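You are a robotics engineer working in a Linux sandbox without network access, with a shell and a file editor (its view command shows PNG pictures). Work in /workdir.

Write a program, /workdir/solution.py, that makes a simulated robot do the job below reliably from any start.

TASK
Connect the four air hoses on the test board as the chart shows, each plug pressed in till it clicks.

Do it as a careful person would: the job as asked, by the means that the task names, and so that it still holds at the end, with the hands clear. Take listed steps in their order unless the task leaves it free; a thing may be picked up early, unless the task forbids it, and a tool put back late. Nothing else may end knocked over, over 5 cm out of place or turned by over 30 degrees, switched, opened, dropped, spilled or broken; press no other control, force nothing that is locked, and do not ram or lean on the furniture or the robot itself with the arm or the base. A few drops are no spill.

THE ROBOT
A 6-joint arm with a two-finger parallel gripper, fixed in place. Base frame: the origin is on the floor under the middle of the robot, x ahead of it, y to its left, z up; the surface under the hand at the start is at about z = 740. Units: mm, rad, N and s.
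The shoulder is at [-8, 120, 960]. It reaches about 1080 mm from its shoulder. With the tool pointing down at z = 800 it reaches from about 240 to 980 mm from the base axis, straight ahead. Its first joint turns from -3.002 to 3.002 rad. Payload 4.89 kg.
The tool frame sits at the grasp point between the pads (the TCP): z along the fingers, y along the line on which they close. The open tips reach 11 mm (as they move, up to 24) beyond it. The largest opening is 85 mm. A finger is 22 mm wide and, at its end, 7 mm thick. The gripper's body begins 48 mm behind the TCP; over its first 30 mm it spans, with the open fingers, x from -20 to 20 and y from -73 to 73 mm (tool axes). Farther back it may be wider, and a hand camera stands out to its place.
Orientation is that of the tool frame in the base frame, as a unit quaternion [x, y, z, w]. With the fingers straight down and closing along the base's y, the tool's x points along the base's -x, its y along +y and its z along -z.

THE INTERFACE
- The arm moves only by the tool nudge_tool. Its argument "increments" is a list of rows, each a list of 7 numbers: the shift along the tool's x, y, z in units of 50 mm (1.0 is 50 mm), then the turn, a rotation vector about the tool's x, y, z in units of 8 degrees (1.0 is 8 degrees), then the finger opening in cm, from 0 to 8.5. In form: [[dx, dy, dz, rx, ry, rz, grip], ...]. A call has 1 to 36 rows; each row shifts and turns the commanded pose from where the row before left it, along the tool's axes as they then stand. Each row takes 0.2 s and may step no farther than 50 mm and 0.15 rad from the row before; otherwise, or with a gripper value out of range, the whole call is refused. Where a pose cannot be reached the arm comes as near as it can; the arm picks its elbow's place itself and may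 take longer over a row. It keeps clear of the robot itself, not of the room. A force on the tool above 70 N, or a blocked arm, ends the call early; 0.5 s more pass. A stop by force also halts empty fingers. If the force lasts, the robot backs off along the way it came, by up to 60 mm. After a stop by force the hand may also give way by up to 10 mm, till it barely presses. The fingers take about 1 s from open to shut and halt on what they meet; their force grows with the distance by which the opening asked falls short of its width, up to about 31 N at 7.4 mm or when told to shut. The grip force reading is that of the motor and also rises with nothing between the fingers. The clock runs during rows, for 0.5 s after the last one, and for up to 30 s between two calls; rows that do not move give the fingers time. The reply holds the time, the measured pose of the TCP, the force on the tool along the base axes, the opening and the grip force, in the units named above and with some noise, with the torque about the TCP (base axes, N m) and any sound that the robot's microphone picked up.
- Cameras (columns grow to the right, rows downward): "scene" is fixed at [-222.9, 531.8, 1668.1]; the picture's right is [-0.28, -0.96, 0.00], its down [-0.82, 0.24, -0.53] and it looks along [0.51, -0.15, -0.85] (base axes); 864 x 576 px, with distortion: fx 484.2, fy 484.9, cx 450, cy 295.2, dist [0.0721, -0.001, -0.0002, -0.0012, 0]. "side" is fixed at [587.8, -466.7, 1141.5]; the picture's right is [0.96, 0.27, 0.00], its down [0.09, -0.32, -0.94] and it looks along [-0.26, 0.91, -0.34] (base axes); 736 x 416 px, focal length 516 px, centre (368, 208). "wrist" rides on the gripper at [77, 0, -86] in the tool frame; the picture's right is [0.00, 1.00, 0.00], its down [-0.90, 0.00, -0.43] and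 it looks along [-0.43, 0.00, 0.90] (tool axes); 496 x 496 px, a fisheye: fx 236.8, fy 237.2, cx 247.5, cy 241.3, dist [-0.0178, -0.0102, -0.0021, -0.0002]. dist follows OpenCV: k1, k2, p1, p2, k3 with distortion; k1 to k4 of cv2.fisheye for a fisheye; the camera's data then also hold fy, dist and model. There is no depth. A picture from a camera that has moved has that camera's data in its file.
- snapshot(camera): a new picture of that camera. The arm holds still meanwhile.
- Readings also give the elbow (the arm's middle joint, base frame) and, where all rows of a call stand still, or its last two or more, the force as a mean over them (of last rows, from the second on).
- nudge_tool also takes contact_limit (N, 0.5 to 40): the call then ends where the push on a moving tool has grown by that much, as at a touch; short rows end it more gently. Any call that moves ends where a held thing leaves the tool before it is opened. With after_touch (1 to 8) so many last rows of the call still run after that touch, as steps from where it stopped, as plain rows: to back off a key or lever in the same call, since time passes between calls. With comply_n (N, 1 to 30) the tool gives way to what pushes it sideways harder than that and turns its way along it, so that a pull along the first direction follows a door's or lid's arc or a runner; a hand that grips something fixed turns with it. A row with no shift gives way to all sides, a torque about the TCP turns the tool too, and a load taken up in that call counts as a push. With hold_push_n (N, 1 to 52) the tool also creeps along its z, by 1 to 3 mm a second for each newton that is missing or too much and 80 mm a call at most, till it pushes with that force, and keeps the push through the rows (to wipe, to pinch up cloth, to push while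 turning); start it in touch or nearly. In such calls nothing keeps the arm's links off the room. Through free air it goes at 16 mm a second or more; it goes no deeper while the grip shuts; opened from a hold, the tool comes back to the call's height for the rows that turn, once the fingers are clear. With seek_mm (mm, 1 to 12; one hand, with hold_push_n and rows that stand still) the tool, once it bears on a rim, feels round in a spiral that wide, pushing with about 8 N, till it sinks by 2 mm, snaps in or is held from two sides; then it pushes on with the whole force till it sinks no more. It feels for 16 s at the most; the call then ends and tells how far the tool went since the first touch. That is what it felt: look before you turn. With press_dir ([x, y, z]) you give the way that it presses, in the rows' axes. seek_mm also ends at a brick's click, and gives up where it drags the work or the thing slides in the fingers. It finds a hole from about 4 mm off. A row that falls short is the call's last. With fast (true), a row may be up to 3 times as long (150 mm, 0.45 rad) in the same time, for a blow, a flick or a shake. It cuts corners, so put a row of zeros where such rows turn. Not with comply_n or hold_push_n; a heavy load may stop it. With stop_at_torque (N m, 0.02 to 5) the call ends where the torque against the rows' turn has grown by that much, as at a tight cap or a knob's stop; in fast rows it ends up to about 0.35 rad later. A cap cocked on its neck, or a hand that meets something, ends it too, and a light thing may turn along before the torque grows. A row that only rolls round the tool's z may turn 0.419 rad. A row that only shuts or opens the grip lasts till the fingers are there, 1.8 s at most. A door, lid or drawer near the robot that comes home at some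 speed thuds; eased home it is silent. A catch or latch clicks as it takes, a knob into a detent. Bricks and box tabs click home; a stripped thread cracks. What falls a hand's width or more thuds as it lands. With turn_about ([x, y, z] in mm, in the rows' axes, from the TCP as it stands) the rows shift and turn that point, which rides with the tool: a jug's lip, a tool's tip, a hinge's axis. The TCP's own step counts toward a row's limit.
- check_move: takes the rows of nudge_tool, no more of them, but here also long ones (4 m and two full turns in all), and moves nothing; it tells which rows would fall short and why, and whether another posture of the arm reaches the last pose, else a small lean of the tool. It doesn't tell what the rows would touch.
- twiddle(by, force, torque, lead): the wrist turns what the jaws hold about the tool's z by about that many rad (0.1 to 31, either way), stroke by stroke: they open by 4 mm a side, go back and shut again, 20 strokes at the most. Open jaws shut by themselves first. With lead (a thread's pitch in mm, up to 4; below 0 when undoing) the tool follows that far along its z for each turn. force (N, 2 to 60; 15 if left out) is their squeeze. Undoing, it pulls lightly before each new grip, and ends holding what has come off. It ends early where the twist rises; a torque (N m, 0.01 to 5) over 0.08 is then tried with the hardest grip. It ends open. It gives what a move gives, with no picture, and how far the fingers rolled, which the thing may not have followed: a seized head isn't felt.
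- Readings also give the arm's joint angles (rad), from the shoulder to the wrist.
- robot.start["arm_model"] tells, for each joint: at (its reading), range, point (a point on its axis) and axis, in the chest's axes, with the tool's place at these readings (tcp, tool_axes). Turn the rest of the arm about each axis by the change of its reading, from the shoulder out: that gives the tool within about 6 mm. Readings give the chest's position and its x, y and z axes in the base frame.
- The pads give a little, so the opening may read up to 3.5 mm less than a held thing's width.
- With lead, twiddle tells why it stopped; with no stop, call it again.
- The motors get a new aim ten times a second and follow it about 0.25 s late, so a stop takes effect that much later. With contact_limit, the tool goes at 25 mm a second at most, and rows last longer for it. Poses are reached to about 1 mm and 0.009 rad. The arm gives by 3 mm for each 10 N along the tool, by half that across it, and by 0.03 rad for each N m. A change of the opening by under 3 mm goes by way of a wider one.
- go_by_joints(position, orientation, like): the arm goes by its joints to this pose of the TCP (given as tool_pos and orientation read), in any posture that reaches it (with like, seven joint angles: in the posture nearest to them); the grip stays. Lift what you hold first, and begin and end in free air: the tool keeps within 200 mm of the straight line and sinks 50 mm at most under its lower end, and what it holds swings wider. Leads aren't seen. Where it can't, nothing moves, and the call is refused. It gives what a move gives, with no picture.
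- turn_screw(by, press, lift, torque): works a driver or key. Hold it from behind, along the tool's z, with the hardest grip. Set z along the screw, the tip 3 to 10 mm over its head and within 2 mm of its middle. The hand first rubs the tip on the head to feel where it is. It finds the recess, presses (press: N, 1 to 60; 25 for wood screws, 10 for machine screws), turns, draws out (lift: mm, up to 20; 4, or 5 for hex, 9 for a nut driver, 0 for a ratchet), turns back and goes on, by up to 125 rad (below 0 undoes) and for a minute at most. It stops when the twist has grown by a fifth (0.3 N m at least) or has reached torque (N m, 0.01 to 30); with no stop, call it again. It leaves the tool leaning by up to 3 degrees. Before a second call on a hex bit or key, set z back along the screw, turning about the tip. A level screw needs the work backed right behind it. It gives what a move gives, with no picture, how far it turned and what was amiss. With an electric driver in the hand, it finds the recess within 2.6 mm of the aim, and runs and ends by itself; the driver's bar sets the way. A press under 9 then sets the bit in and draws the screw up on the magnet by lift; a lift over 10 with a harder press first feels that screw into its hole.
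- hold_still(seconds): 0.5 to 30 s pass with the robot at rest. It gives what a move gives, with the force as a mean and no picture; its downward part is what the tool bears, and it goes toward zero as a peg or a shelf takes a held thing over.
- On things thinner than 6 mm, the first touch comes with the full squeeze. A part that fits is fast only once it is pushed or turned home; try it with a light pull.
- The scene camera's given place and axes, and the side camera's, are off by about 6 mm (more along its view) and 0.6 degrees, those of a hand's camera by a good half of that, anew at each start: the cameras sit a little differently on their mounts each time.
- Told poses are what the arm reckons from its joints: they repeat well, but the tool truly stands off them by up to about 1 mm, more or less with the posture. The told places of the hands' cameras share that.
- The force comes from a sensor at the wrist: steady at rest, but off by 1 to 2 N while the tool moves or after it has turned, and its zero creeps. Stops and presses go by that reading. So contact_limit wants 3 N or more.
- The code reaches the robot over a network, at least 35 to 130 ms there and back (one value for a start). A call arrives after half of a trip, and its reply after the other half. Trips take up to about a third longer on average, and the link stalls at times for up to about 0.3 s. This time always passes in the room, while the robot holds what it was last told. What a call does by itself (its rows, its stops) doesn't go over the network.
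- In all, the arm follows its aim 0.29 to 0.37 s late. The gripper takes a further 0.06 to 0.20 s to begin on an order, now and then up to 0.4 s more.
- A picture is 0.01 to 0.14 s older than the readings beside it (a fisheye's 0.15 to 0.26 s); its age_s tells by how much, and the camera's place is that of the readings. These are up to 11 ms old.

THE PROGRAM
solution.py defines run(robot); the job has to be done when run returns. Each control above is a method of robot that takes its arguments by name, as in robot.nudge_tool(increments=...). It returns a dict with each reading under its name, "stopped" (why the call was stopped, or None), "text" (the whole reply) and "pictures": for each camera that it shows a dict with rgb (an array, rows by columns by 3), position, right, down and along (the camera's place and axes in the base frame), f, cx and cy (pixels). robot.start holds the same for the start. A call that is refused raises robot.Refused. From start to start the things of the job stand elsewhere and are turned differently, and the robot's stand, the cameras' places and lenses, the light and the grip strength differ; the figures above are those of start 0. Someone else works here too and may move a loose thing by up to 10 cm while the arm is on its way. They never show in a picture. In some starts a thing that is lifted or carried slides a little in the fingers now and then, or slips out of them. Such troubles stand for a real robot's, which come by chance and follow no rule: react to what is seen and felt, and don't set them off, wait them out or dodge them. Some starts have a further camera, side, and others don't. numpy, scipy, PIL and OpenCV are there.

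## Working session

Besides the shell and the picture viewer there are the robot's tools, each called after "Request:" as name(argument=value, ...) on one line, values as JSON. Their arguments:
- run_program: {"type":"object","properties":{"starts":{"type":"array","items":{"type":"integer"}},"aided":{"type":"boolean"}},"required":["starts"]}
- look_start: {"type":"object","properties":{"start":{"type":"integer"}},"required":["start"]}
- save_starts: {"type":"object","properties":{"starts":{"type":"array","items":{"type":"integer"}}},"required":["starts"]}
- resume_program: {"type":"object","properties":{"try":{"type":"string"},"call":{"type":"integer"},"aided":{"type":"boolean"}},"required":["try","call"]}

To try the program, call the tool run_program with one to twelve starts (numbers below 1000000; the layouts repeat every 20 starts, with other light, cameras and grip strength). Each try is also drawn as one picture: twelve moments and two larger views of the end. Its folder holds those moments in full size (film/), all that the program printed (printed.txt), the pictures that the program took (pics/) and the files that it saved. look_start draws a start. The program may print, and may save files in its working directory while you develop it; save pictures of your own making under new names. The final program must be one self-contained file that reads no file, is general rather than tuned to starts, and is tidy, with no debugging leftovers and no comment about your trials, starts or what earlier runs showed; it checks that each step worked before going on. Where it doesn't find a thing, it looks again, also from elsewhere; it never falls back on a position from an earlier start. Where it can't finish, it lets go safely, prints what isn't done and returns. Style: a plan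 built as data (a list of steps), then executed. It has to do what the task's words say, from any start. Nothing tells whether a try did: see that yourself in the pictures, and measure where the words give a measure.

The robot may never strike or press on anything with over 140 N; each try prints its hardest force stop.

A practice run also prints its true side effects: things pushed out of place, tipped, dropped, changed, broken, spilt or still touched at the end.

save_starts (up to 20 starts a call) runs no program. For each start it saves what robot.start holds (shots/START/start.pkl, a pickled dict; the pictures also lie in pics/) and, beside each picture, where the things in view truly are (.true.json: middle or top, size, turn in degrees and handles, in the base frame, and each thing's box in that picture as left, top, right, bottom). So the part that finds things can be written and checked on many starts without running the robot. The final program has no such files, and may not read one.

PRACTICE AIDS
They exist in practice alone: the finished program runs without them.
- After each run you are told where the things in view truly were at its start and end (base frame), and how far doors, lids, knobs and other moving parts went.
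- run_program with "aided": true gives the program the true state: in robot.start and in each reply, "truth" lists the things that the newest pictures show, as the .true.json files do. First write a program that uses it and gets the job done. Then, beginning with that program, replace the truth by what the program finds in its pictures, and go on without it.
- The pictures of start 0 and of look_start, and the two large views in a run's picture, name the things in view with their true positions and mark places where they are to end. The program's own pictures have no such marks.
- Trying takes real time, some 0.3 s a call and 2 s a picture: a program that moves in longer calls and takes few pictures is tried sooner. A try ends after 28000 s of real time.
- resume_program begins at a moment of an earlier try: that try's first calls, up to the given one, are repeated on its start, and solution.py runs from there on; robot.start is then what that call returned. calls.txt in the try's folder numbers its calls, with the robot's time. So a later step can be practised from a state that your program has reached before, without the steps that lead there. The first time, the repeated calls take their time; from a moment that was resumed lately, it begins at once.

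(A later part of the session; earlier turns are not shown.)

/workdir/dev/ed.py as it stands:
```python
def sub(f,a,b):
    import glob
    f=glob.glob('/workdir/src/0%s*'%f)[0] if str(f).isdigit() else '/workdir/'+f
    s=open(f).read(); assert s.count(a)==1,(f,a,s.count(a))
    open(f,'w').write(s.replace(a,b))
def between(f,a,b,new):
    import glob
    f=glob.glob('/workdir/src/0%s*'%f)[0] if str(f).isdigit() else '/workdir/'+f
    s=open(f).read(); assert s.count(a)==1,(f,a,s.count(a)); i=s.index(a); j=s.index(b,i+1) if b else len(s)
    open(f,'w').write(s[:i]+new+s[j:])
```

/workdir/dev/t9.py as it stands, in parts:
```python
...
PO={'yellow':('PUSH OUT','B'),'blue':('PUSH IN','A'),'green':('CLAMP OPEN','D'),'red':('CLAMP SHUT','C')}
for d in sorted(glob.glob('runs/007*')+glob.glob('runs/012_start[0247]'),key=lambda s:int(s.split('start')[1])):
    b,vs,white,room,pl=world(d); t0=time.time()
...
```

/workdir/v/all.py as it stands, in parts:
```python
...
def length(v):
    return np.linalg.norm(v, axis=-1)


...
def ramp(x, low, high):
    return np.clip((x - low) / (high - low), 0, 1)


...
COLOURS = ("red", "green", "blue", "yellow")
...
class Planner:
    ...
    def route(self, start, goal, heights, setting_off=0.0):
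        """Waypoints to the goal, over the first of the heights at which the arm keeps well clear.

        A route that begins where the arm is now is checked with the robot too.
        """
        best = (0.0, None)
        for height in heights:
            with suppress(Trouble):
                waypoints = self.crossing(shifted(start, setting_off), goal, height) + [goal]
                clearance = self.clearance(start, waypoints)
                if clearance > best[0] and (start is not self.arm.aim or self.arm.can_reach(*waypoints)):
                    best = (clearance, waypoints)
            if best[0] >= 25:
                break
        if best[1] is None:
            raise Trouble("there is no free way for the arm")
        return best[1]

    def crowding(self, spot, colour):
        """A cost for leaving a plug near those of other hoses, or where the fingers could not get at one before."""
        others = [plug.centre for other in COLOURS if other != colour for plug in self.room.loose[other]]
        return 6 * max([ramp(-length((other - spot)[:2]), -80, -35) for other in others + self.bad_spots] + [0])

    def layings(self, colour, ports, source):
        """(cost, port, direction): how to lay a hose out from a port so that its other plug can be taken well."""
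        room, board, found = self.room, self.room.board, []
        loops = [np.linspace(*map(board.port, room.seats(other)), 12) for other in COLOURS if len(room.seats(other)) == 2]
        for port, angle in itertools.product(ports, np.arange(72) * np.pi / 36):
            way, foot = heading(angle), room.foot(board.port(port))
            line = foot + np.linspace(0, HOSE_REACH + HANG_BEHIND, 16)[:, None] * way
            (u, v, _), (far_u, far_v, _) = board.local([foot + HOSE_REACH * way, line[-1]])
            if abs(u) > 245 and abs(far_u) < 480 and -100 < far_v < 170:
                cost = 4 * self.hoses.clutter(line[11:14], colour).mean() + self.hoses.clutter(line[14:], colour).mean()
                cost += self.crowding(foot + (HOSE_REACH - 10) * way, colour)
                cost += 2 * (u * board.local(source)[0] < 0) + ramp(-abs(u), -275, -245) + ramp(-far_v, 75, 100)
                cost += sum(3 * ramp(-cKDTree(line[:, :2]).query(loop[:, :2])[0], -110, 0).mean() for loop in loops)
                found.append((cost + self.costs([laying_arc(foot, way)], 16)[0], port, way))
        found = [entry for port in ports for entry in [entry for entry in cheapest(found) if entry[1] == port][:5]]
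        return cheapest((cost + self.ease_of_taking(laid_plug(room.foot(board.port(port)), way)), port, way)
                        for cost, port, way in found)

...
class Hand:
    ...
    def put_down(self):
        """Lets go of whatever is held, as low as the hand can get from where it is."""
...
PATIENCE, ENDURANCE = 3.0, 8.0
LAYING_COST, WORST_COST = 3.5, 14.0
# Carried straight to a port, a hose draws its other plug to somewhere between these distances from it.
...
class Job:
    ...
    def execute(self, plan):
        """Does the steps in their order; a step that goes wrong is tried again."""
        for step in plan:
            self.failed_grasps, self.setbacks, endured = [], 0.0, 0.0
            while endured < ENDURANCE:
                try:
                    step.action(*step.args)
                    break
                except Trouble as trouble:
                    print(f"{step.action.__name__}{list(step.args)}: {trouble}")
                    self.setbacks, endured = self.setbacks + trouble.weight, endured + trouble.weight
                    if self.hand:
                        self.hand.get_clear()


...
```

```bash
cd /workdir && cat src/03_board.py src/04_chart.py src/05_room.py
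```

```text
# ---------------------------------------------------------------- the board

PORT_HEIGHT = 53.0
VALVE_PORTS = {"A": (-90, 0), "B": (-30, 0), "C": (30, 0), "D": (90, 0)}
CYLINDER_PORTS = {"PUSH OUT": (-170, 142), "PUSH IN": (-75, 142), "CLAMP OPEN": (75, 142), "CLAMP SHUT": (170, 142)}
PORTS = {**VALVE_PORTS, **CYLINDER_PORTS}
LABEL_V = -23.5


class Placement:
    """A frame that stands on the bench."""

    def __init__(self, x, y, z, yaw):
        self.values = np.array([x, y, z, yaw], float)
        self.origin, self.R = self.values[:3], turn(yaw * UP)
        self.u, self.v = self.R[:, 0], self.R[:, 1]

    def world(self, local):
        return np.asarray(local, float) @ self.R.T + self.origin

    def local(self, world):
        return (np.asarray(world, float) - self.origin) @ self.R

    def port(self, name):
        return self.world([*PORTS[name], PORT_HEIGHT])


def best_placement(maps, xs, ys, yaws, score):
    """The best (score, x, y, yaw) of a pattern on maps seen from above.

    score gets a function that gives a map as it is found at (u, v) from every possible origin.
    """
    step, best = xs[1] - xs[0], (-np.inf, 0.0, 0.0, 0.0)
    for yaw in yaws:
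        def at(name, u, v):
            dx, dy = turn(yaw * UP)[:2, :2] @ (u, v) / step
            return cv2.warpAffine(maps[name], np.array([[1, 0, dx], [0, 1, dy]]), (len(xs), len(ys)),
                                  flags=cv2.INTER_NEAREST | cv2.WARP_INVERSE_MAP)
        total = score(at)
        if total is not None and total.max() > best[0]:
            row, column = np.unravel_index(total.argmax(), total.shape)
            best = (float(total.max()), xs[column], ys[row], yaw)
    return best


def spot_board(view, step=3.0):
    """A rough placement of the board in one view, with a score of up to 8.8."""
    xs = ys = np.arange(-1000, 1000, step)
    x, y = np.meshgrid(xs, ys)
    top = view.sample(np.stack([x, y, np.full_like(x, BENCH_Z + PORT_HEIGHT)], -1)).astype(np.float32) + 4
    r, g, b = cv2.split(top)
    red = np.clip((r / np.maximum(g, b) - 1.7) / 0.6, 0, 1)
    blue = np.clip((b / r - 1.4) / 0.5, 0, 1) * np.clip((b / g - 1.05) / 0.15, 0, 1)
    maps = dict(red=cv2.GaussianBlur(red, (0, 0), 6 / step), blue=cv2.GaussianBlur(blue, (0, 0), 6 / step),
                light=np.log(cv2.GaussianBlur(top.mean(2), (0, 0), 2.5 / step)))

    def score(at):
        blocks = sum(at("blue" if u < 0 else "red", u, v) for u, v in CYLINDER_PORTS.values())
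        if blocks.max() < 2:
            return None
        for u, _ in VALVE_PORTS.values():
            around = np.maximum.reduce([at("light", u - 17, -20), at("light", u + 17, -20), at("light", u, 0)])
            blocks += np.clip(at("light", u, LABEL_V) - around, -0.5, 1.2)
        return blocks

    total, x, y, yaw = best_placement(maps, xs, ys, np.radians(np.arange(-180, 180, 2.0)), score)
    return total, Placement(x, y, BENCH_Z, yaw)


class BoardMarks:
    """Measures the port rings and valve labels; fits the board and the camera's mount to them."""

    SCALE = 4
    MARKS = ([("valve", u, v) for u, v in VALVE_PORTS.values()]
             + [("cylinder", u, v) for u, v in CYLINDER_PORTS.values()]
             + [("label", u, LABEL_V) for u, _ in VALVE_PORTS.values()])

    def __init__(self):
        a, b = self.grid(14)
        label = (abs(a) < 10.5) & (abs(b) < 10)
        r = np.hypot(*self.grid(7.5))
        shapes = dict(label=label, valve=np.select([r < 3.9, r < 5.2], [-0.3, 1.0]),
                      cylinder=np.select([r < 3.9, r < 5.2], [-1.0, 0.2]))
        self.templates = {kind: cv2.GaussianBlur(shape.astype(np.float32), (0, 0), 0.6 * self.SCALE)
                          for kind, shape in shapes.items()}

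    def grid(self, half):
        ticks = np.arange(-round(half * self.SCALE), round(half * self.SCALE) + 1) / self.SCALE
        return np.meshgrid(ticks, ticks)

    def measure(self, view, board, reach):
        """(place on the board, pixel) of each mark that is found within reach of where it is expected."""
        found = []
        for kind, u, v in self.MARKS:
            template = self.templates[kind]
            a, b = self.grid(len(template) // 2 / self.SCALE + reach)
            patch = view.sample(board.world(np.stack([u + a, v + b, a * 0 + PORT_HEIGHT], -1)),
                                smooth=cv2.INTER_CUBIC).astype(np.float32)
            patch = patch.max(2) if kind == "cylinder" else patch.mean(2)
            if kind == "label":
                patch = cv2.morphologyEx(patch, cv2.MORPH_CLOSE, np.ones((21, 21)))
            match = cv2.matchTemplate(patch, template, cv2.TM_CCOEFF_NORMED)
            y, x = np.unravel_index(match.argmax(), match.shape)
            if match[y, x] > (0.8 if kind == "label" else 0.6) and 0 < min(x, y) and max(x, y) < len(match) - 1:
                du = (x + peak_offset(*match[y, x - 1:x + 2]) - len(match) // 2) / self.SCALE
                dv = (y + peak_offset(*match[y - 1:y + 2, x]) - len(match) // 2) / self.SCALE
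                found.append(((u, v, PORT_HEIGHT), view.project(board.world([u + du, v + dv, PORT_HEIGHT]))))
        return found

    def fit(self, views, board, mount, reach, mount_play=1.0):
        """The refined board and mount, and for each view the number of marks that agree with them."""
        seen = [self.measure(view, board, reach) for view in views]
        seen = [(view, *map(np.array, zip(*found))) if found else (view, np.zeros((0, 3)), np.zeros((0, 2)))
                for view, found in zip(views, seen)]
        play = mount_play * np.array([4, 4, 4, 0.007, 0.007, 0.007])
        start = mount if mount_play < 1 else np.zeros(6)

        def misses(x):
            for view in views:
                view.remount(x[4:])
            return [view.project(Placement(*x[:4]).world(places)) - pixels for view, places, pixels in seen]

        def residuals(x):
            return np.concatenate([miss.ravel() for miss in misses(x)]
                                  + [0.15 * (x[4:] - start) / play, [0.15 * (x[2] - BENCH_Z)]])

        x = least_squares(residuals, np.r_[board.values, mount], loss="soft_l1", f_scale=0.3,
                          x_scale=[1, 1, 1, 0.01, 1, 1, 1, 0.01, 0.01, 0.01]).x
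        return Placement(*x[:4]), x[4:], [int(np.sum(length(miss) < 0.8)) for miss in misses(x)]


# ---------------------------------------------------------------- colours and the chart

COLOURS = ("red", "green", "blue", "yellow")
CHART_SLOPE = np.radians(61)
CHART_HALF_WIDTH, CHART_HALF_DEPTH, CHART_HEIGHT = 210.0, 96.5, 265.0
CHART_DOTS = {"A": (-87, 75), "B": (-29, 75), "C": (29, 75), "D": (87, 75), "PUSH OUT": (-163, 197),
              "PUSH IN": (-72, 197), "CLAMP OPEN": (72, 197), "CLAMP SHUT": (163, 197)}


def white_of(view, board):
    """The colour cast of the camera, from the bare plate between the valves and the cylinders."""
    u, v = np.meshgrid(np.arange(-150.0, 150, 3), np.arange(45.0, 80, 3))
    white = np.median(view.sample(board.world(np.stack([u, v, u * 0 + 10], -1))).reshape(-1, 3), 0)
    return (white / white.mean()).astype(np.float32)


def tints(rgb, white):
    """For each hose colour and for brass, how surely each pixel has it. Yellow passes for brass too."""
    r, g, b = np.moveaxis(rgb.astype(np.float32) / white, -1, 0)
    top = np.maximum(np.maximum(r, g), b) + 6
    warmth = (np.minimum(r, g) - b) / top
    return dict(red=ramp((r - np.maximum(g, b)) / top, 0.24, 0.46),
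                green=ramp((g - np.maximum(r, b)) / top, 0.07, 0.25),
                blue=ramp((b - (r + g) / 2) / top, 0.12, 0.38),
                yellow=ramp(warmth, 0.23, 0.45), brass=ramp(warmth, 0.18, 0.33))


def chart_dot(port):
    side, up = CHART_DOTS[port]
    return np.array([side, up * np.cos(CHART_SLOPE) - CHART_HALF_DEPTH, up * np.sin(CHART_SLOPE)])


def read_chart(view, board, white, step=3.0):
    """Where the chart stands, and for each colour the (cylinder port, valve port) that it joins."""
    tint = tints(view.rgb, white)
    rgb = view.rgb.astype(np.float32) / white
    vivid = ramp(np.ptp(rgb, axis=2) / (rgb.max(2) + 6), 0.35, 0.6)
    us, vs = np.arange(-480, 480, step), np.arange(130, 640, step)
    u, v = np.meshgrid(us, vs)
    maps = {}
    for port in CHART_DOTS:
        flat = view.sample(board.world(np.stack([u, v, u * 0 + chart_dot(port)[2]], -1)), vivid)
        maps[port] = cv2.GaussianBlur(flat, (0, 0), 4 / step) - cv2.GaussianBlur(flat, (0, 0), 16 / step)
    _, u, v, yaw = best_placement(maps, us, vs, np.radians(np.arange(-40, 41, 1.0)),
                                  lambda at: sum(at(port, *chart_dot(port)[:2]) for port in CHART_DOTS))
    chart = Placement(*board.world([u, v, 0]), board.values[3] + yaw)
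    ports = {}
    for row in (CYLINDER_PORTS, VALVE_PORTS):
        dots = chart.world([[chart_dot(port) for port in row]])
        seen = np.array([view.sample(dots, tint[colour])[0] for colour in COLOURS])
        if seen.max(1).min() < 0.7 or len(set(seen.argmax(1))) < len(COLOURS):
            raise Trouble("the chart cannot be read")
        for colour, index in zip(COLOURS, seen.argmax(1)):
            ports[colour] = ports.get(colour, ()) + (list(row)[index],)
    return chart, ports


# ---------------------------------------------------------------- what is in the way

Plug = namedtuple("Plug", "centre nose")
Solid = namedtuple("Solid", "planes tints")


def block(frame_, u0, u1, v0, v1, top, tints_=(), slope=np.pi / 2):
    """A solid that stands on the bench; its front may slope. Each plane is (normal, offset)."""
    normals = np.array([[-1, 0, 0], [1, 0, 0], [0, -np.sin(slope), np.cos(slope)], [0, 1, 0], [0, 0, 1]]) @ frame_.R.T
    offsets = np.array([-u0, u1, -v0 * np.sin(slope), v1, top]) + normals @ frame_.origin
    return Solid(np.column_stack([normals, offsets]).astype(np.float32), tints_)


def board_solids(board):
    solids = [block(board, -200, 200, -48, 180, 10), block(board, -125, 125, -27, 22, 33),
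              block(board, -147, -125, -12, 8, 30, ("yellow", "blue"))]
    solids += [block(board, u - 22, u + 22, -35, 15, PORT_HEIGHT) for u, _ in VALVE_PORTS.values()]
    solids += [block(board, u - 13, u + 13, 124, 160, PORT_HEIGHT, ("blue" if u < 0 else "red",))
               for u, _ in CYLINDER_PORTS.values()]
    for side, colour in ((-1, "blue"), (1, "red")):
        solids += [block(board, side * 122 - 48, side * 122 + 48, 128, 156, 45, (colour,)),
                   block(board, side * 42 - 21, side * 42 + 21, 135, 149, 38, ("yellow",))]
    return solids


def plug_solid(plug, bench_z):
    """A loose plug as an obstacle."""
    reach = length(plug.nose[:2])
    return block(Placement(*plug.centre[:2], bench_z, bearing(plug.nose)), -7 - 14 * reach, 7 + 20 * reach, -8, 8,
                 plug.centre[2] - bench_z + 7 + 14 * abs(plug.nose[2]))


def pad_tip(opening):
    """How far the finger tips reach beyond the TCP."""
    return 24.3 - 13.3 * (opening / 85) ** 2.4


def pad_points(opening):
    """Points on the edges of the two finger pads, in the tool frame."""
    tip = pad_tip(opening)
    outline = [(x, z) for x in (-11, 11) for z in (tip, tip - 8, tip - 17, tip - 27, tip - 37)] + [(-4, tip), (4, tip)]
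    return np.array([(x, side * y, z) for x, z in outline for side in (-1, 1) for y in (opening / 2, opening / 2 + 7)])


def hand_spheres(opening):
    """Spheres (x, y, z, radius) that fill the hand behind the pads, with its camera, in the tool frame."""
    half, back = opening / 2, pad_tip(opening) - 24.3
    finger = [(x, half + y, z + back, radius) for y, z, radius, xs in
              ((11, -17, 9, (-5, 5)), (17, -27, 10, (-5, 5)), (2, -32, 10, (-9, 9))) for x in xs]
    knuckle = np.array([54 + 0.2 * half, -64 + 0.1 * half])
    finger += [(x, *knuckle, 11) for x in (-9, 9)] + [(x, *(knuckle + (half + 17, -27 + back)) / 2, 10) for x in (-6, 6)]
    finger += [(0, 16, -62, 21), (0, 34, -76, 21), (82, 6, -98, 13), (88, 6, -92, 9), (90, 6, -107, 13),
               (-45, 10, -90, 13), (-45, 10, -110, 13)]
    body = [(0, 0, z, 39) for z in (-105, -130, -155, -180, -205)] + [(50, 0, -112, 12), (68, 0, -108, 14)]
    return np.array([(x, side * y, z, radius) for x, y, z, radius in finger for side in (-1, 1)] + body, float)


class Room:
    """What stands on the bench: for keeping the arm clear, and for knowing what a picture cannot show."""

    def __init__(self, board, chart, kin):
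        self.board, self.chart, self.kin = board, chart, kin
        self.fixed = board_solids(board)
        self.seated = {}
        self.loose = {colour: [] for colour in COLOURS}

    def seats(self, colour):
        """The ports that hold a plug of this colour."""
        return [port for port, seated in self.seated.items() if seated == colour]

    def foot(self, point):
        """The place on the bench right under a point."""
        return np.r_[point[:2], self.board.origin[2]]

    @property
    def solids(self):
        chart = block(self.chart, -CHART_HALF_WIDTH, CHART_HALF_WIDTH, -CHART_HALF_DEPTH, CHART_HALF_DEPTH,
                      CHART_HEIGHT, COLOURS, CHART_SLOPE)
        return [chart] + self.fixed + [block(self.board, u - 8, u + 8, v - 8, v + 8, PORT_HEIGHT + 37, (colour, "yellow"))
                                       for (u, v), colour in ((PORTS[port], c) for port, c in self.seated.items())]

    def gap(self, points, extra=()):
        """How far each point is from the bench and from all that stands on it."""
        points = np.asarray(points, np.float32)
        gap = points[..., 2] - self.board.origin[2]
        for solid in self.solids + list(extra):
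            beyond = points @ solid.planes[:, :3].T - solid.planes[:, 3]
            gap = np.minimum(gap, length(np.maximum(beyond, 0)) + np.minimum(beyond.max(-1), 0))
        return gap

    def support(self, point):
        """The height of what is under a point."""
        heights = self.board.origin[2] + np.arange(0.5, 100)
        column = np.column_stack([np.tile(point[:2], (len(heights), 1)), heights])
        return heights[min(np.sum(self.gap(column) < 0), len(heights) - 1)] - 0.5

    def depths(self, eye, rays, grow=2.0):
        """For each solid, how far along each ray it is met; infinite where it isn't."""
        for solid in self.solids:
            pace = rays @ solid.planes[:, :3].T
            with np.errstate(divide="ignore", invalid="ignore"):
                reach = (solid.planes[:, 3] + grow - solid.planes[:, :3] @ eye).astype(np.float32) / pace
                floor = np.where(rays[..., 2] < 0, (self.board.origin[2] - eye[2]) / rays[..., 2], np.inf)
            enter = np.maximum(np.where(pace < 0, reach, 0).max(-1), 0)
            leave = np.minimum(np.where(pace >= 0, reach, np.inf).min(-1), floor)
            yield solid, np.where(enter < leave, enter, np.inf)
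```

```bash
cd /workdir && cat src/06_plugs.py; diff <(cat dev/src_018/07_planner.py) src/07_planner.py
```

```text
# ---------------------------------------------------------------- seeing plugs

BODY_HALF, BODY_FLAT, NOSE_TIP, GRIP_BEHIND = 13.0, 7.0, 26.5, 6.0
PLUG_PARTS = np.array([(0, BODY_HALF, 7.6), (19.75, 6.75, 3.5), (-17, 4, 5.4), (-26, 5, 2.0)])


class Sight:
    """What a hand view shows of each colour, and where it shows nothing of use."""

    def __init__(self, view, white, room):
        self.view, self.rays, self.tint = view, view.rays(), tints(view.rgb, white)
        self.clear = self.rays @ view.R[:, 2] > np.cos(1.05)
        spheres = np.vstack([hand_spheres(view.opening), np.insert(pad_points(view.opening), 3, 4.0, axis=1)])
        self.hand = np.zeros_like(self.clear)
        for centre, radius in zip(spheres[:, :3] @ view.tool.R.T + view.tool.p - view.p, spheres[:, 3]):
            if length(centre) > 45:
                self.hand |= self.rays @ unit(centre).astype(np.float32) > np.cos(radius / length(centre))
        self.depth = np.full(self.clear.shape, np.inf)
        self.decoy = {colour: np.zeros_like(self.clear) for colour in COLOURS}
        for solid, depth in room.depths(view.p, self.rays):
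            self.depth = np.minimum(self.depth, depth)
            for colour in solid.tints:
                self.decoy[colour] |= np.isfinite(depth)

    def girth(self, colour):
        """For each pixel, how many pixels it lies inside a patch of this colour."""
        patch = (self.tint[colour] > 0.5) & self.clear & ~self.decoy[colour]
        return cv2.distanceTransform(patch.astype(np.uint8), cv2.DIST_L2, 5)


class Glimpse:
    """The pixels of a sight that lie around a place, to be compared with a plug there."""

    def __init__(self, sight, colour, place, radius=38.0, held=False, seated=False):
        self.eye, self.colour, self.seated = sight.view.p, colour, seated
        distance = length(place - self.eye)
        near = (sight.rays @ unit(place - self.eye).astype(np.float32) > np.cos(radius / distance)) & sight.clear
        if not held:
            near &= ~sight.hand & (sight.depth > distance - 20)
        self.pixel = distance / sight.view.focal[0]
        self.rays = sight.rays[near].astype(float)
        self.seen = np.array([sight.tint[colour][near], sight.tint["brass"][near]])
        self.sure = ~np.array([sight.decoy[colour][near], sight.decoy["yellow"][near]])

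    def outside(self, plug):
        """How far each ray passes outside of the body, nose, cap and tail; and its slant to the plug's axis."""
        eye = self.eye - plug.centre
        cos = self.rays @ plug.nose
        sin = np.sqrt(1.0001 - cos * cos)
        side = np.abs(self.rays @ np.cross(plug.nose, eye)) / sin
        along = (eye @ plug.nose - cos * (self.rays @ eye)) / sin
        middle, half, radius = PLUG_PARTS.T[:, :, None]
        bulge = np.sqrt(np.maximum(radius ** 2 - side ** 2, 0)) * np.abs(cos)
        return np.maximum(side - radius, np.abs(along - middle * sin) - half * sin - bulge), cos

    def expect(self, plug, blur=0.0):
        """How much of each pixel the plug's colour and its brass would fill."""
        outside, cos = self.outside(plug)
        body, nose, cap, tail = ramp(-outside / (1.5 * self.pixel + blur), -0.5, 0.5)
        toward, nose = cos < 0, nose * (not self.seated)
        brass = np.where(toward, np.maximum(nose, cap * (1 - body)), np.maximum(nose * (1 - body), cap * (1 - tail)))
        whole = np.maximum.reduce([body, nose, cap, tail])
        if self.colour == "yellow":
            return np.array([whole - 0.4 * nose * (1 - body), whole])
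        return np.array([whole - brass, brass])

    def misfit(self, plug, blur=0.0):
        """Colour that the plug leaves unexplained counts only where nothing else of that colour stands."""
        miss = self.expect(plug, blur) - self.seen
        return (np.where(self.sure, miss, np.maximum(miss, 0)) * [[1.0], [0.7]]).ravel()

    def evidence(self, plug):
        """(seen, visible) areas in mm2 of the body's colour, the nose's brass and colour beside the body."""
        (body, nose, cap, tail), _ = self.outside(plug)
        rest = np.minimum.reduce([nose, cap, tail])
        zones = [((body < -0.7) & (rest > 0) & self.sure[0], self.seen[0]),
                 ((nose < -0.5) & (body > 0) & self.sure[1], self.seen[1]),
                 ((body > 2) & (body < 6) & (rest > 2) & self.sure[0], self.seen[0])]
        return np.array([(seen[zone].sum(), zone.sum()) for zone, seen in zones]) * self.pixel ** 2


def fit_plug(glimpses, plug, strain):
    """The pose near the given one that suits the glimpses best; strain(plug) tells how unlikely a pose is."""
    for blur in (3.0, 0.0):
        start, axes = plug, frame(plug.nose, UP + 0.01)

        def moved(x):
            return Plug(start.centre + x[:3], unit(start.nose + axes[:, :2] @ x[3:] / 20))

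        def residuals(x):
            return np.concatenate([glimpse.misfit(moved(x), blur) for glimpse in glimpses] + [strain(moved(x)), 0.02 * x])

        plug = moved(least_squares(residuals, np.zeros(5), method="lm", xtol=1e-3, ftol=1e-4, max_nfev=120).x)
    return plug


def likeness(glimpses, plug):
    """From 0 to 1: whether the glimpses show a plug in this pose."""
    seen, visible = sum(glimpse.evidence(plug) for glimpse in glimpses).T
    body, nose, beside = seen / np.maximum(visible, [120, 20, 100])
    return float(ramp(body, 0.45, 0.85) * ramp(nose, 0.1, 0.55) * ramp(-beside, -0.5, -0.15))


def plug_spots(sights, colour, room, count):
    """Places where the sights agree on a patch of this colour that is about as thick as a plug."""
    girths = [sight.girth(colour) for sight in sights]
    bench_z = room.board.origin[2]
    heights = bench_z + np.arange(BODY_FLAT, 72, 2.5)
    columns = []
    for sight, girth in zip(sights, girths):
        peaks = (girth > 1.9) & (girth >= ndimage.maximum_filter(girth, 5)) & (sight.rays[..., 2] < -0.3)
        rays = sight.rays[peaks]
        columns.append(sight.view.p + rays[:, None] * ((heights - sight.view.p[2]) / rays[:, 2:])[..., None])
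    points = np.concatenate(columns)
    if not len(points):
        return []
    votes, voters = 0, 0.3
    for sight, girth in zip(sights, girths):
        view, distance = sight.view, length(points - sight.view.p)
        usable = view.sample(points, (sight.clear & ~sight.hand & ~sight.decoy[colour]).astype(np.float32)) > 0.5
        usable &= view.sample(points, np.minimum(sight.depth, 9e3).astype(np.float32)) > distance - 20
        radius = view.sample(points, girth) * distance / view.focal[0]
        votes, voters = votes + usable * ramp(radius, 2.5, 6.5) * ramp(-radius, -13, -10), voters + usable
    gap = room.gap(points)
    u, v, _ = np.moveaxis(room.board.local(points), -1, 0)
    score = votes / voters - 0.01 * np.abs(gap - BODY_FLAT) - (gap < 3) - (np.abs(u) > 640) - (np.abs(v - 50) > 350)
    best, spots = score.argmax(1), []
    for row in np.argsort(-score.max(1)):
        point = points[row, best[row]]
        if score[row].max() > 0.3 and len(spots) < count and all(length(point - spot) > 14 for spot in spots):
            spots.append(point)
    return spots


def plug_at(sights, colour, spot, room):
    """(likeness, plug) for the best plug pose around a spot."""
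    glimpses = [Glimpse(sight, colour, spot) for sight in sights]
    glimpses = sorted((g for g in glimpses if len(g.rays) * g.pixel ** 2 > 1200), key=lambda g: g.pixel)[:4]
    if not glimpses:
        return 0.0, None
    noses = [unit(heading(a) + z * UP) for z, count in ((0, 20), (-0.55, 12), (-1.4, 6), (0.8, 6))
             for a in np.arange(count) * 2 * np.pi / count]
    trials = sorted((Plug(spot + shift * nose, nose) for nose in noses for shift in (-5, 5)),
                    key=lambda plug: sum(np.sum(g.misfit(plug, 3.0) ** 2) for g in glimpses[:2]))
    rest_z = room.support(spot) + BODY_FLAT

    def fitted(plug):
        return fit_plug(glimpses, plug, lambda trial: [0.2 * (trial.centre[2] - rest_z), 3 * trial.nose[2]])

    fits = [fitted(trials[0]), fitted(next(plug for plug in trials if abs(plug.nose @ trials[0].nose) < 0.8))]
    fits += [fitted(Plug(plug.centre, -plug.nose)) for plug in fits]
    plug = min(fits, key=lambda plug: sum(np.sum(g.misfit(plug) ** 2) for g in glimpses))
    return likeness(glimpses, plug), plug


def find_plugs(sights, colour, room, count=6):
    """(likeness, plug) of the loose plugs of this colour that the sights show, the surest first."""
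    found = []
    for spot in plug_spots(sights, colour, room, count):
        if all(length(spot - plug.centre) > 20 for _, plug in found):
            score, plug = plug_at(sights, colour, spot, room)
            if score > 0.3 and all(length(plug.centre - other.centre) > 12 for _, other in found):
                found.append((score, plug))
    return sorted(found, key=lambda entry: -entry[0])


def held_plug(sight, colour, held):
    """Corrects, in the tool frame, how far a held plug lies along and beside the fingers.

    The camera cannot tell how the plug has tipped between the pads; that is left as it was.
    """
    tool = sight.view.tool
    start = Plug(tool.p + tool.R @ held.centre, tool.R @ held.nose)
    axes = np.column_stack([tool.R[:, 1], np.cross(start.nose, tool.R[:, 1]), start.nose])

    def strain(trial):
        return np.r_[(trial.centre - start.centre) @ axes * [4, 40, 0.3], (trial.nose @ axes)[:2] * [60, 600]]

    plug = fit_plug([Glimpse(sight, colour, start.centre, held=True)], start, strain)
    return Plug((plug.centre - tool.p) @ tool.R, plug.nose @ tool.R)


def standing_out(sights, colour, port):
    """How far the plug in a port stands above its seat; infinite where the sights show no plug there."""
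    glimpses = [Glimpse(sight, colour, port + 22 * UP, 32, seated=True) for sight in sights]
    plugs = {height: Plug(port + (BODY_HALF + height) * UP, -UP) for height in np.arange(-3, 14, 0.5)}
    height = min(plugs, key=lambda height: sum(np.sum(g.misfit(plugs[height]) ** 2) for g in glimpses))
    shares = []
    for glimpse in glimpses:
        expected = glimpse.expect(plugs[height])
        shares.append(np.min(np.sum(expected * glimpse.seen, 1) / (expected.sum(1) + 1) / (0.55, 0.2)))
    return height if sorted(shares)[-2] > 0.25 else np.inf


# ---------------------------------------------------------------- seeing hoses

def strands_beside(sights, plug, room):
    """Points of hoses that lie right beside a plug, where the finger tips have to go."""
    ticks, axes = np.arange(-36.0, 37), frame(UP, plug.nose + 0.01)
    along, beside = np.meshgrid(ticks, ticks[np.abs(ticks) > 9])
    points = np.r_[plug.centre[:2], room.support(plug.centre) + 2] + np.stack([along, beside, 0 * along], -1) @ axes.T
    seen = [sight.view.sample(points, np.max([sight.tint[c] * ~sight.decoy[c] for c in COLOURS], 0)) for sight in sights]
    return points[np.min(seen, 0) > 0.5]


class HoseMap:
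    """Where each colour was last seen lying on the bench."""

    def __init__(self, room):
        u, v = np.meshgrid(np.arange(-500.0, 500, 2), np.arange(-150.0, 200, 2))
        self.room, self.cells = room, room.board.world(np.stack([u, v, 0 * u + 3], -1))
        self.seen = {colour: np.zeros(u.shape, bool) for colour in COLOURS}

    def note(self, sight):
        view = sight.view
        shown = view.sample(self.cells, (sight.clear & ~sight.hand).astype(np.float32)) > 0.9
        shown &= length((self.cells - view.p)[..., :2]) < 280
        for colour in COLOURS:
            tint = view.sample(self.cells, sight.tint[colour] * ~sight.decoy[colour])
            self.seen[colour][shown] = tint[shown] > 0.35

    def forget(self, colour):
        self.seen[colour][:] = False

    def points(self, colour):
        """The brass of other plugs would pass for yellow and is left out."""
        points = self.cells[self.seen[colour]]
        for plug in [plug for other in COLOURS if colour == "yellow" != other for plug in self.room.loose[other]]:
            points = points[length(points - plug.centre - 3 * plug.nose) > 29]
        return points

    def distance(self, points, colours):
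        """How far the points are from hoses of these colours; specks don't count."""
        hoses = np.concatenate([np.full((5, 3), 1e4)] + [self.points(colour) for colour in colours])
        return cKDTree(hoses[:, :2]).query(points[..., :2], k=5)[0][..., -1]

    def clutter(self, points, colour):
        """From 0 to 1: how near the points are to the other hoses."""
        return ramp(-self.distance(points, [other for other in COLOURS if other != colour]), -65, -15)

    def crossed(self, colour):
        """Whether another loose hose lies over, under or against this one."""
        others = [other for other in COLOURS if other != colour and not self.room.seats(other)]
        return np.sum(self.distance(self.points(colour), others) < 9) > 3

46,50c46,53
< def tipped(held, tip_shift):
<     """A held plug after it has tipped between the pads, so that its tip lies farther from the camera."""
<     pivot = held.centre - GRIP_BEHIND * held.nose
<     nose = turn([0, -tip_shift / (NOSE_TIP + GRIP_BEHIND), 0]) @ held.nose
<     return Plug(pivot + GRIP_BEHIND * nose, nose)
---
> def displaced(held, tip_shift, tilt):
>     """A held plug after it has slid and tipped between the pads, so that its tip lies farther from the camera.
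> 
>     A small shift is put down half to sliding and half to tipping; tilt is added to that.
>     """
>     tilt += (tip_shift - np.clip(tip_shift / 2, -1.8, 1.8)) / (NOSE_TIP + GRIP_BEHIND)
>     nose = turn([0, -tilt, 0]) @ held.nose
>     return Plug(held.centre + NOSE_TIP * (held.nose - nose) + tip_shift * np.cross(held.nose, [0, 1, 0]), nose)
80a84
>         self.bad_spots = []
191c195
<     def route(self, start, goal, heights):
---
>     def route(self, start, goal, heights, setting_off=0.0):
199c203
<                 waypoints = self.crossing(start, goal, height) + [goal]
---
>                 waypoints = self.crossing(shifted(start, setting_off), goal, height) + [goal]
208a213,217
>     def crowding(self, spot, colour):
>         """A cost for leaving a plug near those of other hoses, or where the fingers could not get at one before."""
>         others = [plug.centre for other in COLOURS if other != colour for plug in self.room.loose[other]]
>         return 6 * max([ramp(-length((other - spot)[:2]), -80, -35) for other in others + self.bad_spots] + [0])
> 
218a228
>                 cost += self.crowding(foot + (HOSE_REACH - 10) * way, colour)
248c258,259
<                 cost = 3 * clutter + abs(length(away) - 280) / 80 + ramp(-room.board.local(spot)[1], 50, 110)
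---
>                 cost = 3 * clutter + self.crowding(spot, colour)
>                 cost += abs(length(away) - 280) / 80 + ramp(-room.board.local(spot)[1], 50, 110)
```

```bash
cd /workdir && nproc && python3 dev/sum.py 018 | grep -v '^$' | cut -c1-700
```

```text
2
018_start0 t1369 | y:OUT {carry thud@40} <carry@40 yellow plug has slipped out of fingers> | y:OUT | y:B {carry carry stopped in row 4: the held thing left th  [304.6 -88@179} <carry@179 green plug has slipped out of fingers> | g:D {carry carry stopped in row 2: the held thing left th  [245.  -88@208} <carry@208 green plug has slipped out of fingers> | g:OPEN <look@267 camera cannot get there> {carry carry stopped in row 4: the held thing left th  [215.1 -56@290} <carry@290 green plug has slipped out of fingers> o15.3 {lower TUG@321} {lower TUG@322} <deliver@324 green plug had to be laid down for a better grasp> | g:D | r:SHUT~ rim*1 | r:C | b:IN~ rim*3 | b:A | OUT:3.0 B:4.0 SHUT:-3.0 
018_start3 t995 | y:OUT | y:B | g:OPEN ax2.3 | g:D | r:SHUT~ | r:C | b:IN~ | b:A |  
018_start9 t2449 {lower TUG@35} | y:OUT~ ax2.1 | y:B | g:OPEN~ | g:D | r:C rim*1 | r:SHUT ax6.1 rim*7 <insert@450 red plug did not click into CLAMP SHUT> <confirm@488 red plug has moved> | r:SHUT rim*6 <insert@643 red plug did not click into CLAMP SHUT> <take@680 fingers did not close on red plug alone> OVER@683 {unplug pop@693} | r:C~ rim*7 <insert@819 red plug did not click into C> {go thud@838} | r:C ax2.6 rim*1 <take@935 red plug has moved> {go thud@940} {lower TUG@961} {lower TUG@962} <take@962 fingers met something beside red plug> <deliver@975 fingers cannot get at red plug> | b:A~ rim*1 | b:IN |  <deliver@1124 fingers cannot get at red plug> OVER@1127 {unplug pop@1136} | r:SHUT~ rim*
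018_start10 t991 | y:OUT | y:B | g:OPEN {lower TUG@199} o16.7 | g:D | r:C~ | r:SHUT | b:IN~ | b:A | OUT:3.0 
018_start11 t1108 | y:B~ o14.1 | y:OUT ax-2.9 rim*4 | g:OPEN | g:D | r:C~ | r:SHUT | b:IN~ | b:A | SHUT:-3.0 
018_start13 t1012 | y:OUT | y:B | g:OPEN~ | g:D | r:C~ | r:SHUT | b:IN~ | b:A | OUT:2.5 B:4.0 SHUT:-3.0 
018_start14 t1721 | y:OUT~ o14.4 | y:B ax10.2 rim*6 <insert@232 yellow plug did not click into B> | y:B <look@301 camera cannot get there> | g:OPEN <look@358 camera cannot get there> | g:D | r:SHUT~ <deliver@479 fingers cannot get at red plug> OVER@482 {unplug pop@492} | r:SHUT~ <deliver@532 fingers cannot get at red plug> OVER@535 {unplug pop@545} | r:SHUT~ | r:C | b:IN~ | b:A rim*5 | OUT:3.0 SHUT:-3.0 
018_start15 t1297 | y:OUT rim*1 | y:B rim*1 | g:OPEN | g:D rim*7 <insert@343 green plug did not click into D> | g:D | r:C~ | r:SHUT | b:IN~ rim*1 | b:A | OUT:2.5 SHUT:-3.0 
018_start16 t1206 | y:OUT~ <deliver@86 fingers cannot get at yellow plug> OVER@89 {unplug pop@100} | y:OUT~ o16.7 | y:B <look@191 camera cannot get there> | g:OPEN <look@255 camera cannot get there> | g:D ax4.0 | r:SHUT~ | r:C | b:IN~ | b:A | OUT:2.5 <look@549 camera cannot get there> 
018_start17 t1057 | y:OUT ax2.1 | y:B | g:OPEN~ {carry thud@148} <carry@148 green plug has slipped out of fingers> | g:OPEN~ | g:D | r:C~ | r:SHUT | b:IN~ rim*1 | b:A | OUT:3.0 
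018_start18 t1039 | y:OUT | y:B | g:OPEN~ o16.5 | g:D | r:C~ | r:SHUT | b:IN~ | b:A |  
018_start19 t1077 | y:B~ | y:OUT ax2.3 | g:OPEN o15.3 {lower TUG@205} <deliver@208 green plug had to be laid down for a better grasp> | g:D | r:C~ rim*1 | r:SHUT | b:IN~ rim*1 | b:A | OUT:2.5 
```

```bash
cd /workdir && cat dev/lib.py && ls runs | tr '\n' ' '
```

```text
import glob,pickle,sys,time
src=''.join(open(f).read() for f in sorted(glob.glob('/workdir/src/0*.py')))
exec(compile(src,'/workdir/v/all.py','exec')); open('/workdir/v/all.py','w').write(src)
CAM=Pose(np.array([76.8,0,-86.2]),Rotation.from_matrix([[0.0,-0.9026,-0.4305],[1.0,0,0],[0,-0.4305,0.9026]]).as_matrix())
np.set_printoptions(precision=2,suppress=True,linewidth=170)
def load(d,pat='*wrist*'):
    try: b,m=pickle.load(open(d+'/cal.pkl','rb'))[:2]
    except Exception: b,m=[0,0,740,0],np.zeros(6)
    out=[]; cam=CAM
    try: cam=Pose(*pickle.load(open(d+'/cal.pkl','rb'))[2])
    except Exception: pass
    for f in sorted(glob.glob(d+'/s'+pat+'.pkl')):
        x=pickle.load(open(f,'rb'))
        c=HandView(x['pic'],x['p'],x.get('opening',85),cam,m) if 'wrist' in f else View(x['pic']); c.x=x; c.name=f; out.append(c)
    return Placement(*b),out
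def save(n,rgb): cv2.imwrite(n,np.ascontiguousarray(rgb[...,::-1]))
def tile(ims,cols):
    ims=list(ims)
    while len(ims)%cols: ims.append(ims[0]*0)
    return np.vstack([np.hstack(ims[i:i+cols]) for i in range(0,len(ims),cols)])
def truth_plugs(vs):
    T={}
    for v in vs:
        for t in v.x['truth'] or []:
            if 'plug' in t['name'] and t['name'].split()[0] in COLOURS:
                n=turn(UP*np.radians(t['yaw']))@[0,-1,0]
                T[t['name'],tuple(t['centre'])]=(t['name'].split()[0],Plug(np.array(t['centre'])-3*n,n),t['tilt'])
    return list(T.values())
def crop(s,c,place,plug=None,half=45,Z=3):
    v=s.view; x,y=v.project(place).round().astype(int)
    def cut(im): 
        im=np.pad(im,((half,half),(half,half),(0,0)))[max(y,0):max(y,0)+2*half,max(x,0):max(x,0)+2*half]
        return cv2.resize(np.ascontiguousarray(im),(2*half*Z,2*half*Z),interpolation=cv2.INTER_CUBIC)
    a=cut(v.rgb); m=cut((np.dstack([s.tint['brass'],s.tint[c],(s.hand|s.decoy[c])*0.6])*255).astype(np.uint8))
    if plug is not None:
        for im in (a,m):
            for mid,h,r in PLUG_PARTS[:3]:
                side=unit(np.cross(plug.nose,plug.centre-v.p))
                P=[plug.centre+plug.nose*(mid+i*h)+j*r*side for i,j in ((-1,-1),(-1,1),(1,1),(1,-1))]
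                cv2.polylines(im,[np.int32(((v.project(np.array(P))-(x-half,y-half)+.5)*Z-.5)*16)],True,(255,0,255),1,cv2.LINE_AA,4)
    return np.vstack([a,m])
def world(d):
    c=pickle.load(open(d+'/cal.pkl','rb')); b,vs=load(d); k=int(d.split('start')[1])%20
    import types; arm=Arm(types.SimpleNamespace(start=pickle.load(open(f'/workdir/shots/{k}/start.pkl','rb')))); kin=arm.kin; arm.grip=34
    if len(c)>3: white,chart=c[3],Placement(*c[4])
    else: white=white_of(vs[0],b); chart=read_chart(vs[4],b,white)[0]
    room=Room(b,chart,kin); return b,vs,white,room,Planner(room,HoseMap(room),arm)
002_start12 003_start0 004_start0 005_start0 006_start0 007_start1 007_start12 007_start14 007_start16 007_start19 007_start3 007_start5 007_start6 007_start8 007_start9 008_start0 009_start0 009_start1 009_start12 009_start5 010_start0 011_start0 011_start1 011_start12 011_start5 012_start0 012_start2 012_start3 012_start4 012_start6 012_start7 012_start8 012_start9 013_start5 013_start6 013_start7 013_start9 014_start6 014_start7 015_start6 016_start9 017_start9 018_start0 018_start10 018_start11 018_start13 018_start14 018_start15 018_start16 018_start17 018_start18 018_start19 018_start3 018_start9 019_start15 020_start15 
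```

```bash
cd /workdir && cat > /tmp/e1.py <<'EOF'
exec(open('/workdir/dev/ed.py').read())
between(7,'    def crowding(self, spot, colour):','    def layings(', '''    def crowding(self, spot, colour):
        """A cost for leaving a plug near those of other hoses, or where the fingers could not get at one before."""
        others = [plug.centre for other in COLOURS if other != colour for plug in self.room.loose[other]]
        return sum(3 * max([ramp(-length((place - spot)[:2]), -reach, -20) for place in places] + [0])
                   for places, reach in ((others, 65), (self.bad_spots, 90)))

''')
sub(9,'LAYING_COST, WORST_COST = 3.5, 14.0','LAYING_COST, WORST_COST = 3.5, 16.0')
sub(9,'''                except Trouble as trouble:
                    print(f"{step.action.__name__}{list(step.args)}: {trouble}")
                    self.setbacks, endured = self.setbacks + trouble.weight, endured + trouble.weight
''','''                except (Trouble, ValueError) as trouble:
                    print(f"{step.action.__name__}{list(step.args)}: {trouble}")
                    weight = trouble.weight if isinstance(trouble, Trouble) else PATIENCE
                    self.setbacks, endured = self.setbacks + weight, endured + weight
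''')
sub(9,'''        with suppress(Trouble):
            if self.held and arm.opening''','''        with suppress(Trouble, ValueError):
            if self.held and arm.opening''')
sub(9,'''        with suppress(Trouble):
            if self.held:
                self.put_down()''','''        with suppress(Trouble, ValueError):
            if self.held:
                self.put_down()''')
EOF
python3 /tmp/e1.py && sed -e "s#sorted(glob.glob('runs/007\*')+glob.glob('runs/012_start\[0247\]'),key=lambda s:int(s.split('start')\[1\]))#sorted(glob.glob('runs/007*')+glob.glob('runs/012_start[0247]')+glob.glob('runs/018_start1[013578]'),key=lambda s:int(s.split('start')[1]))[int(sys.argv[1])::2]#" dev/t9.py > dev/t9b.py && (OMP_NUM_THREADS=1 python3 dev/t9b.py 0 > /tmp/a0.txt 2>&1 & OMP_NUM_THREADS=1 python3 dev/t9b.py 1 > /tmp/a1.txt 2>&1; wait); cat /tmp/a0.txt /tmp/a1.txt | sort -n
```

```text
0 y #0 1.3  OUT direct | g #0 1.5 D direct | r #0 8.1 C [-269.   26.] | b #0 6.9 H IN [-375.  142.] 18s
1 y #0 1.6  OUT direct | g #0 1.5 D direct | r #0 12.4 SHUT [416. -30.] | b #0 6.8 H IN [-375.  142.] 13s
2 y #0 2.2 B direct | g #0 1.4 D direct | r #0 7.0 C [-265.  -52.] | b #0 6.9 H IN [-374.  116.] 19s
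3 y #0 3.9  OUT direct | g #0 4.9 OPEN [321. -30.] | r #0 8.9 C [-265.  -52.] | b #0 7.1 H IN [-374.  116.] 19s
4 y #0 2.5  OUT direct | g #0 1.3 D direct | r #0 7.8 C [-269.   26.] | b #0 7.1 A [-389.  -26.] 17s
5 yellow NONE(2,24) | gX #0 6.7 OPEN [305. -51.] | r #0 8.4 C [-265.   52.] | b #0 6.9 H IN [-375.  142.] 17s
6 yX #0 4.0 B [-302.  127.] | gX #0 5.6 OPEN [321. -30.] | r #0 7.0 C [-265.  -52.] | b #0 7.1 H IN [-370.   90.] 16s
7 y #0 1.5  OUT direct | g #0 1.4 D direct | red NONE(2,0) | b #0 7.3 H IN [-321.  -30.] 15s
8 y #0 0.8  OUT direct | g #0 1.5 OPEN direct | r #0 8.1 C [-265.  -52.] | b #0 7.0 H IN [-370.   90.] 17s
9 yX #0 4.4  OUT [-416.  -30.] | gX #0 4.3 OPEN [321. -30.] | r #0 7.3 C [-265.  -52.] | b #0 7.2 A [-389.  -26.] 16s
10 y #0 1.3  OUT direct | g #0 1.0 OPEN direct | r #0 8.4 C [-265.   52.] | b #0 7.0 H IN [-375.  142.] 17s
11 yX #0 5.7 B [-312.  103.] | g #0 1.9 OPEN direct | r #0 7.4 C [-269.   26.] | b #0 7.7 H IN [-357.   39.] 16s
12 y #0 0.8  OUT direct | g #0 2.1 D direct | r #0 7.0 C [-265.  -52.] | b #0 7.0 H IN [-374.  116.] 17s
13 y #0 1.1  OUT direct | gX #0 4.5 OPEN [321. -30.] | r #0 8.6 C [-269.   26.] | b #0 6.8 H IN [-375.  142.] 17s
14 yX #0 8.3 B [-320.  -78.] | g #0 1.3 D direct | r #0 8.6 C [-265.   52.] | b #0 6.9 H IN [-375.  142.] 16s
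15 y #0 1.4  OUT direct | g #0 1.8 D direct | r #0 8.0 C [-265.  -52.] | b #0 7.1 H IN [-370.   90.] 17s
16 yX #0 10.0  OUT [-416.  -30.] | g #0 5.2 D direct | r #0 11.2 SHUT [400. -51.] | b #0 6.8 H IN [-375.  142.] 13s
17 y #0 3.5  OUT direct | gX #0 5.4 OPEN [305. -51.] | r #0 6.9 C [-265.  -52.] | b #0 7.0 H IN [-365.   64.] 19s
18 y #0 0.9  OUT direct | g #0 5.2 OPEN [305. -51.] | r #0 7.2 C [-265.  -52.] | b #0 7.0 H IN [-374.  116.] 17s
19 yX #0 4.3 B [-302.  127.] | g #0 1.4 D direct | r #0 6.8 C [-265.  -52.] | b #0 7.1 H IN [-365.   64.] 16s
```

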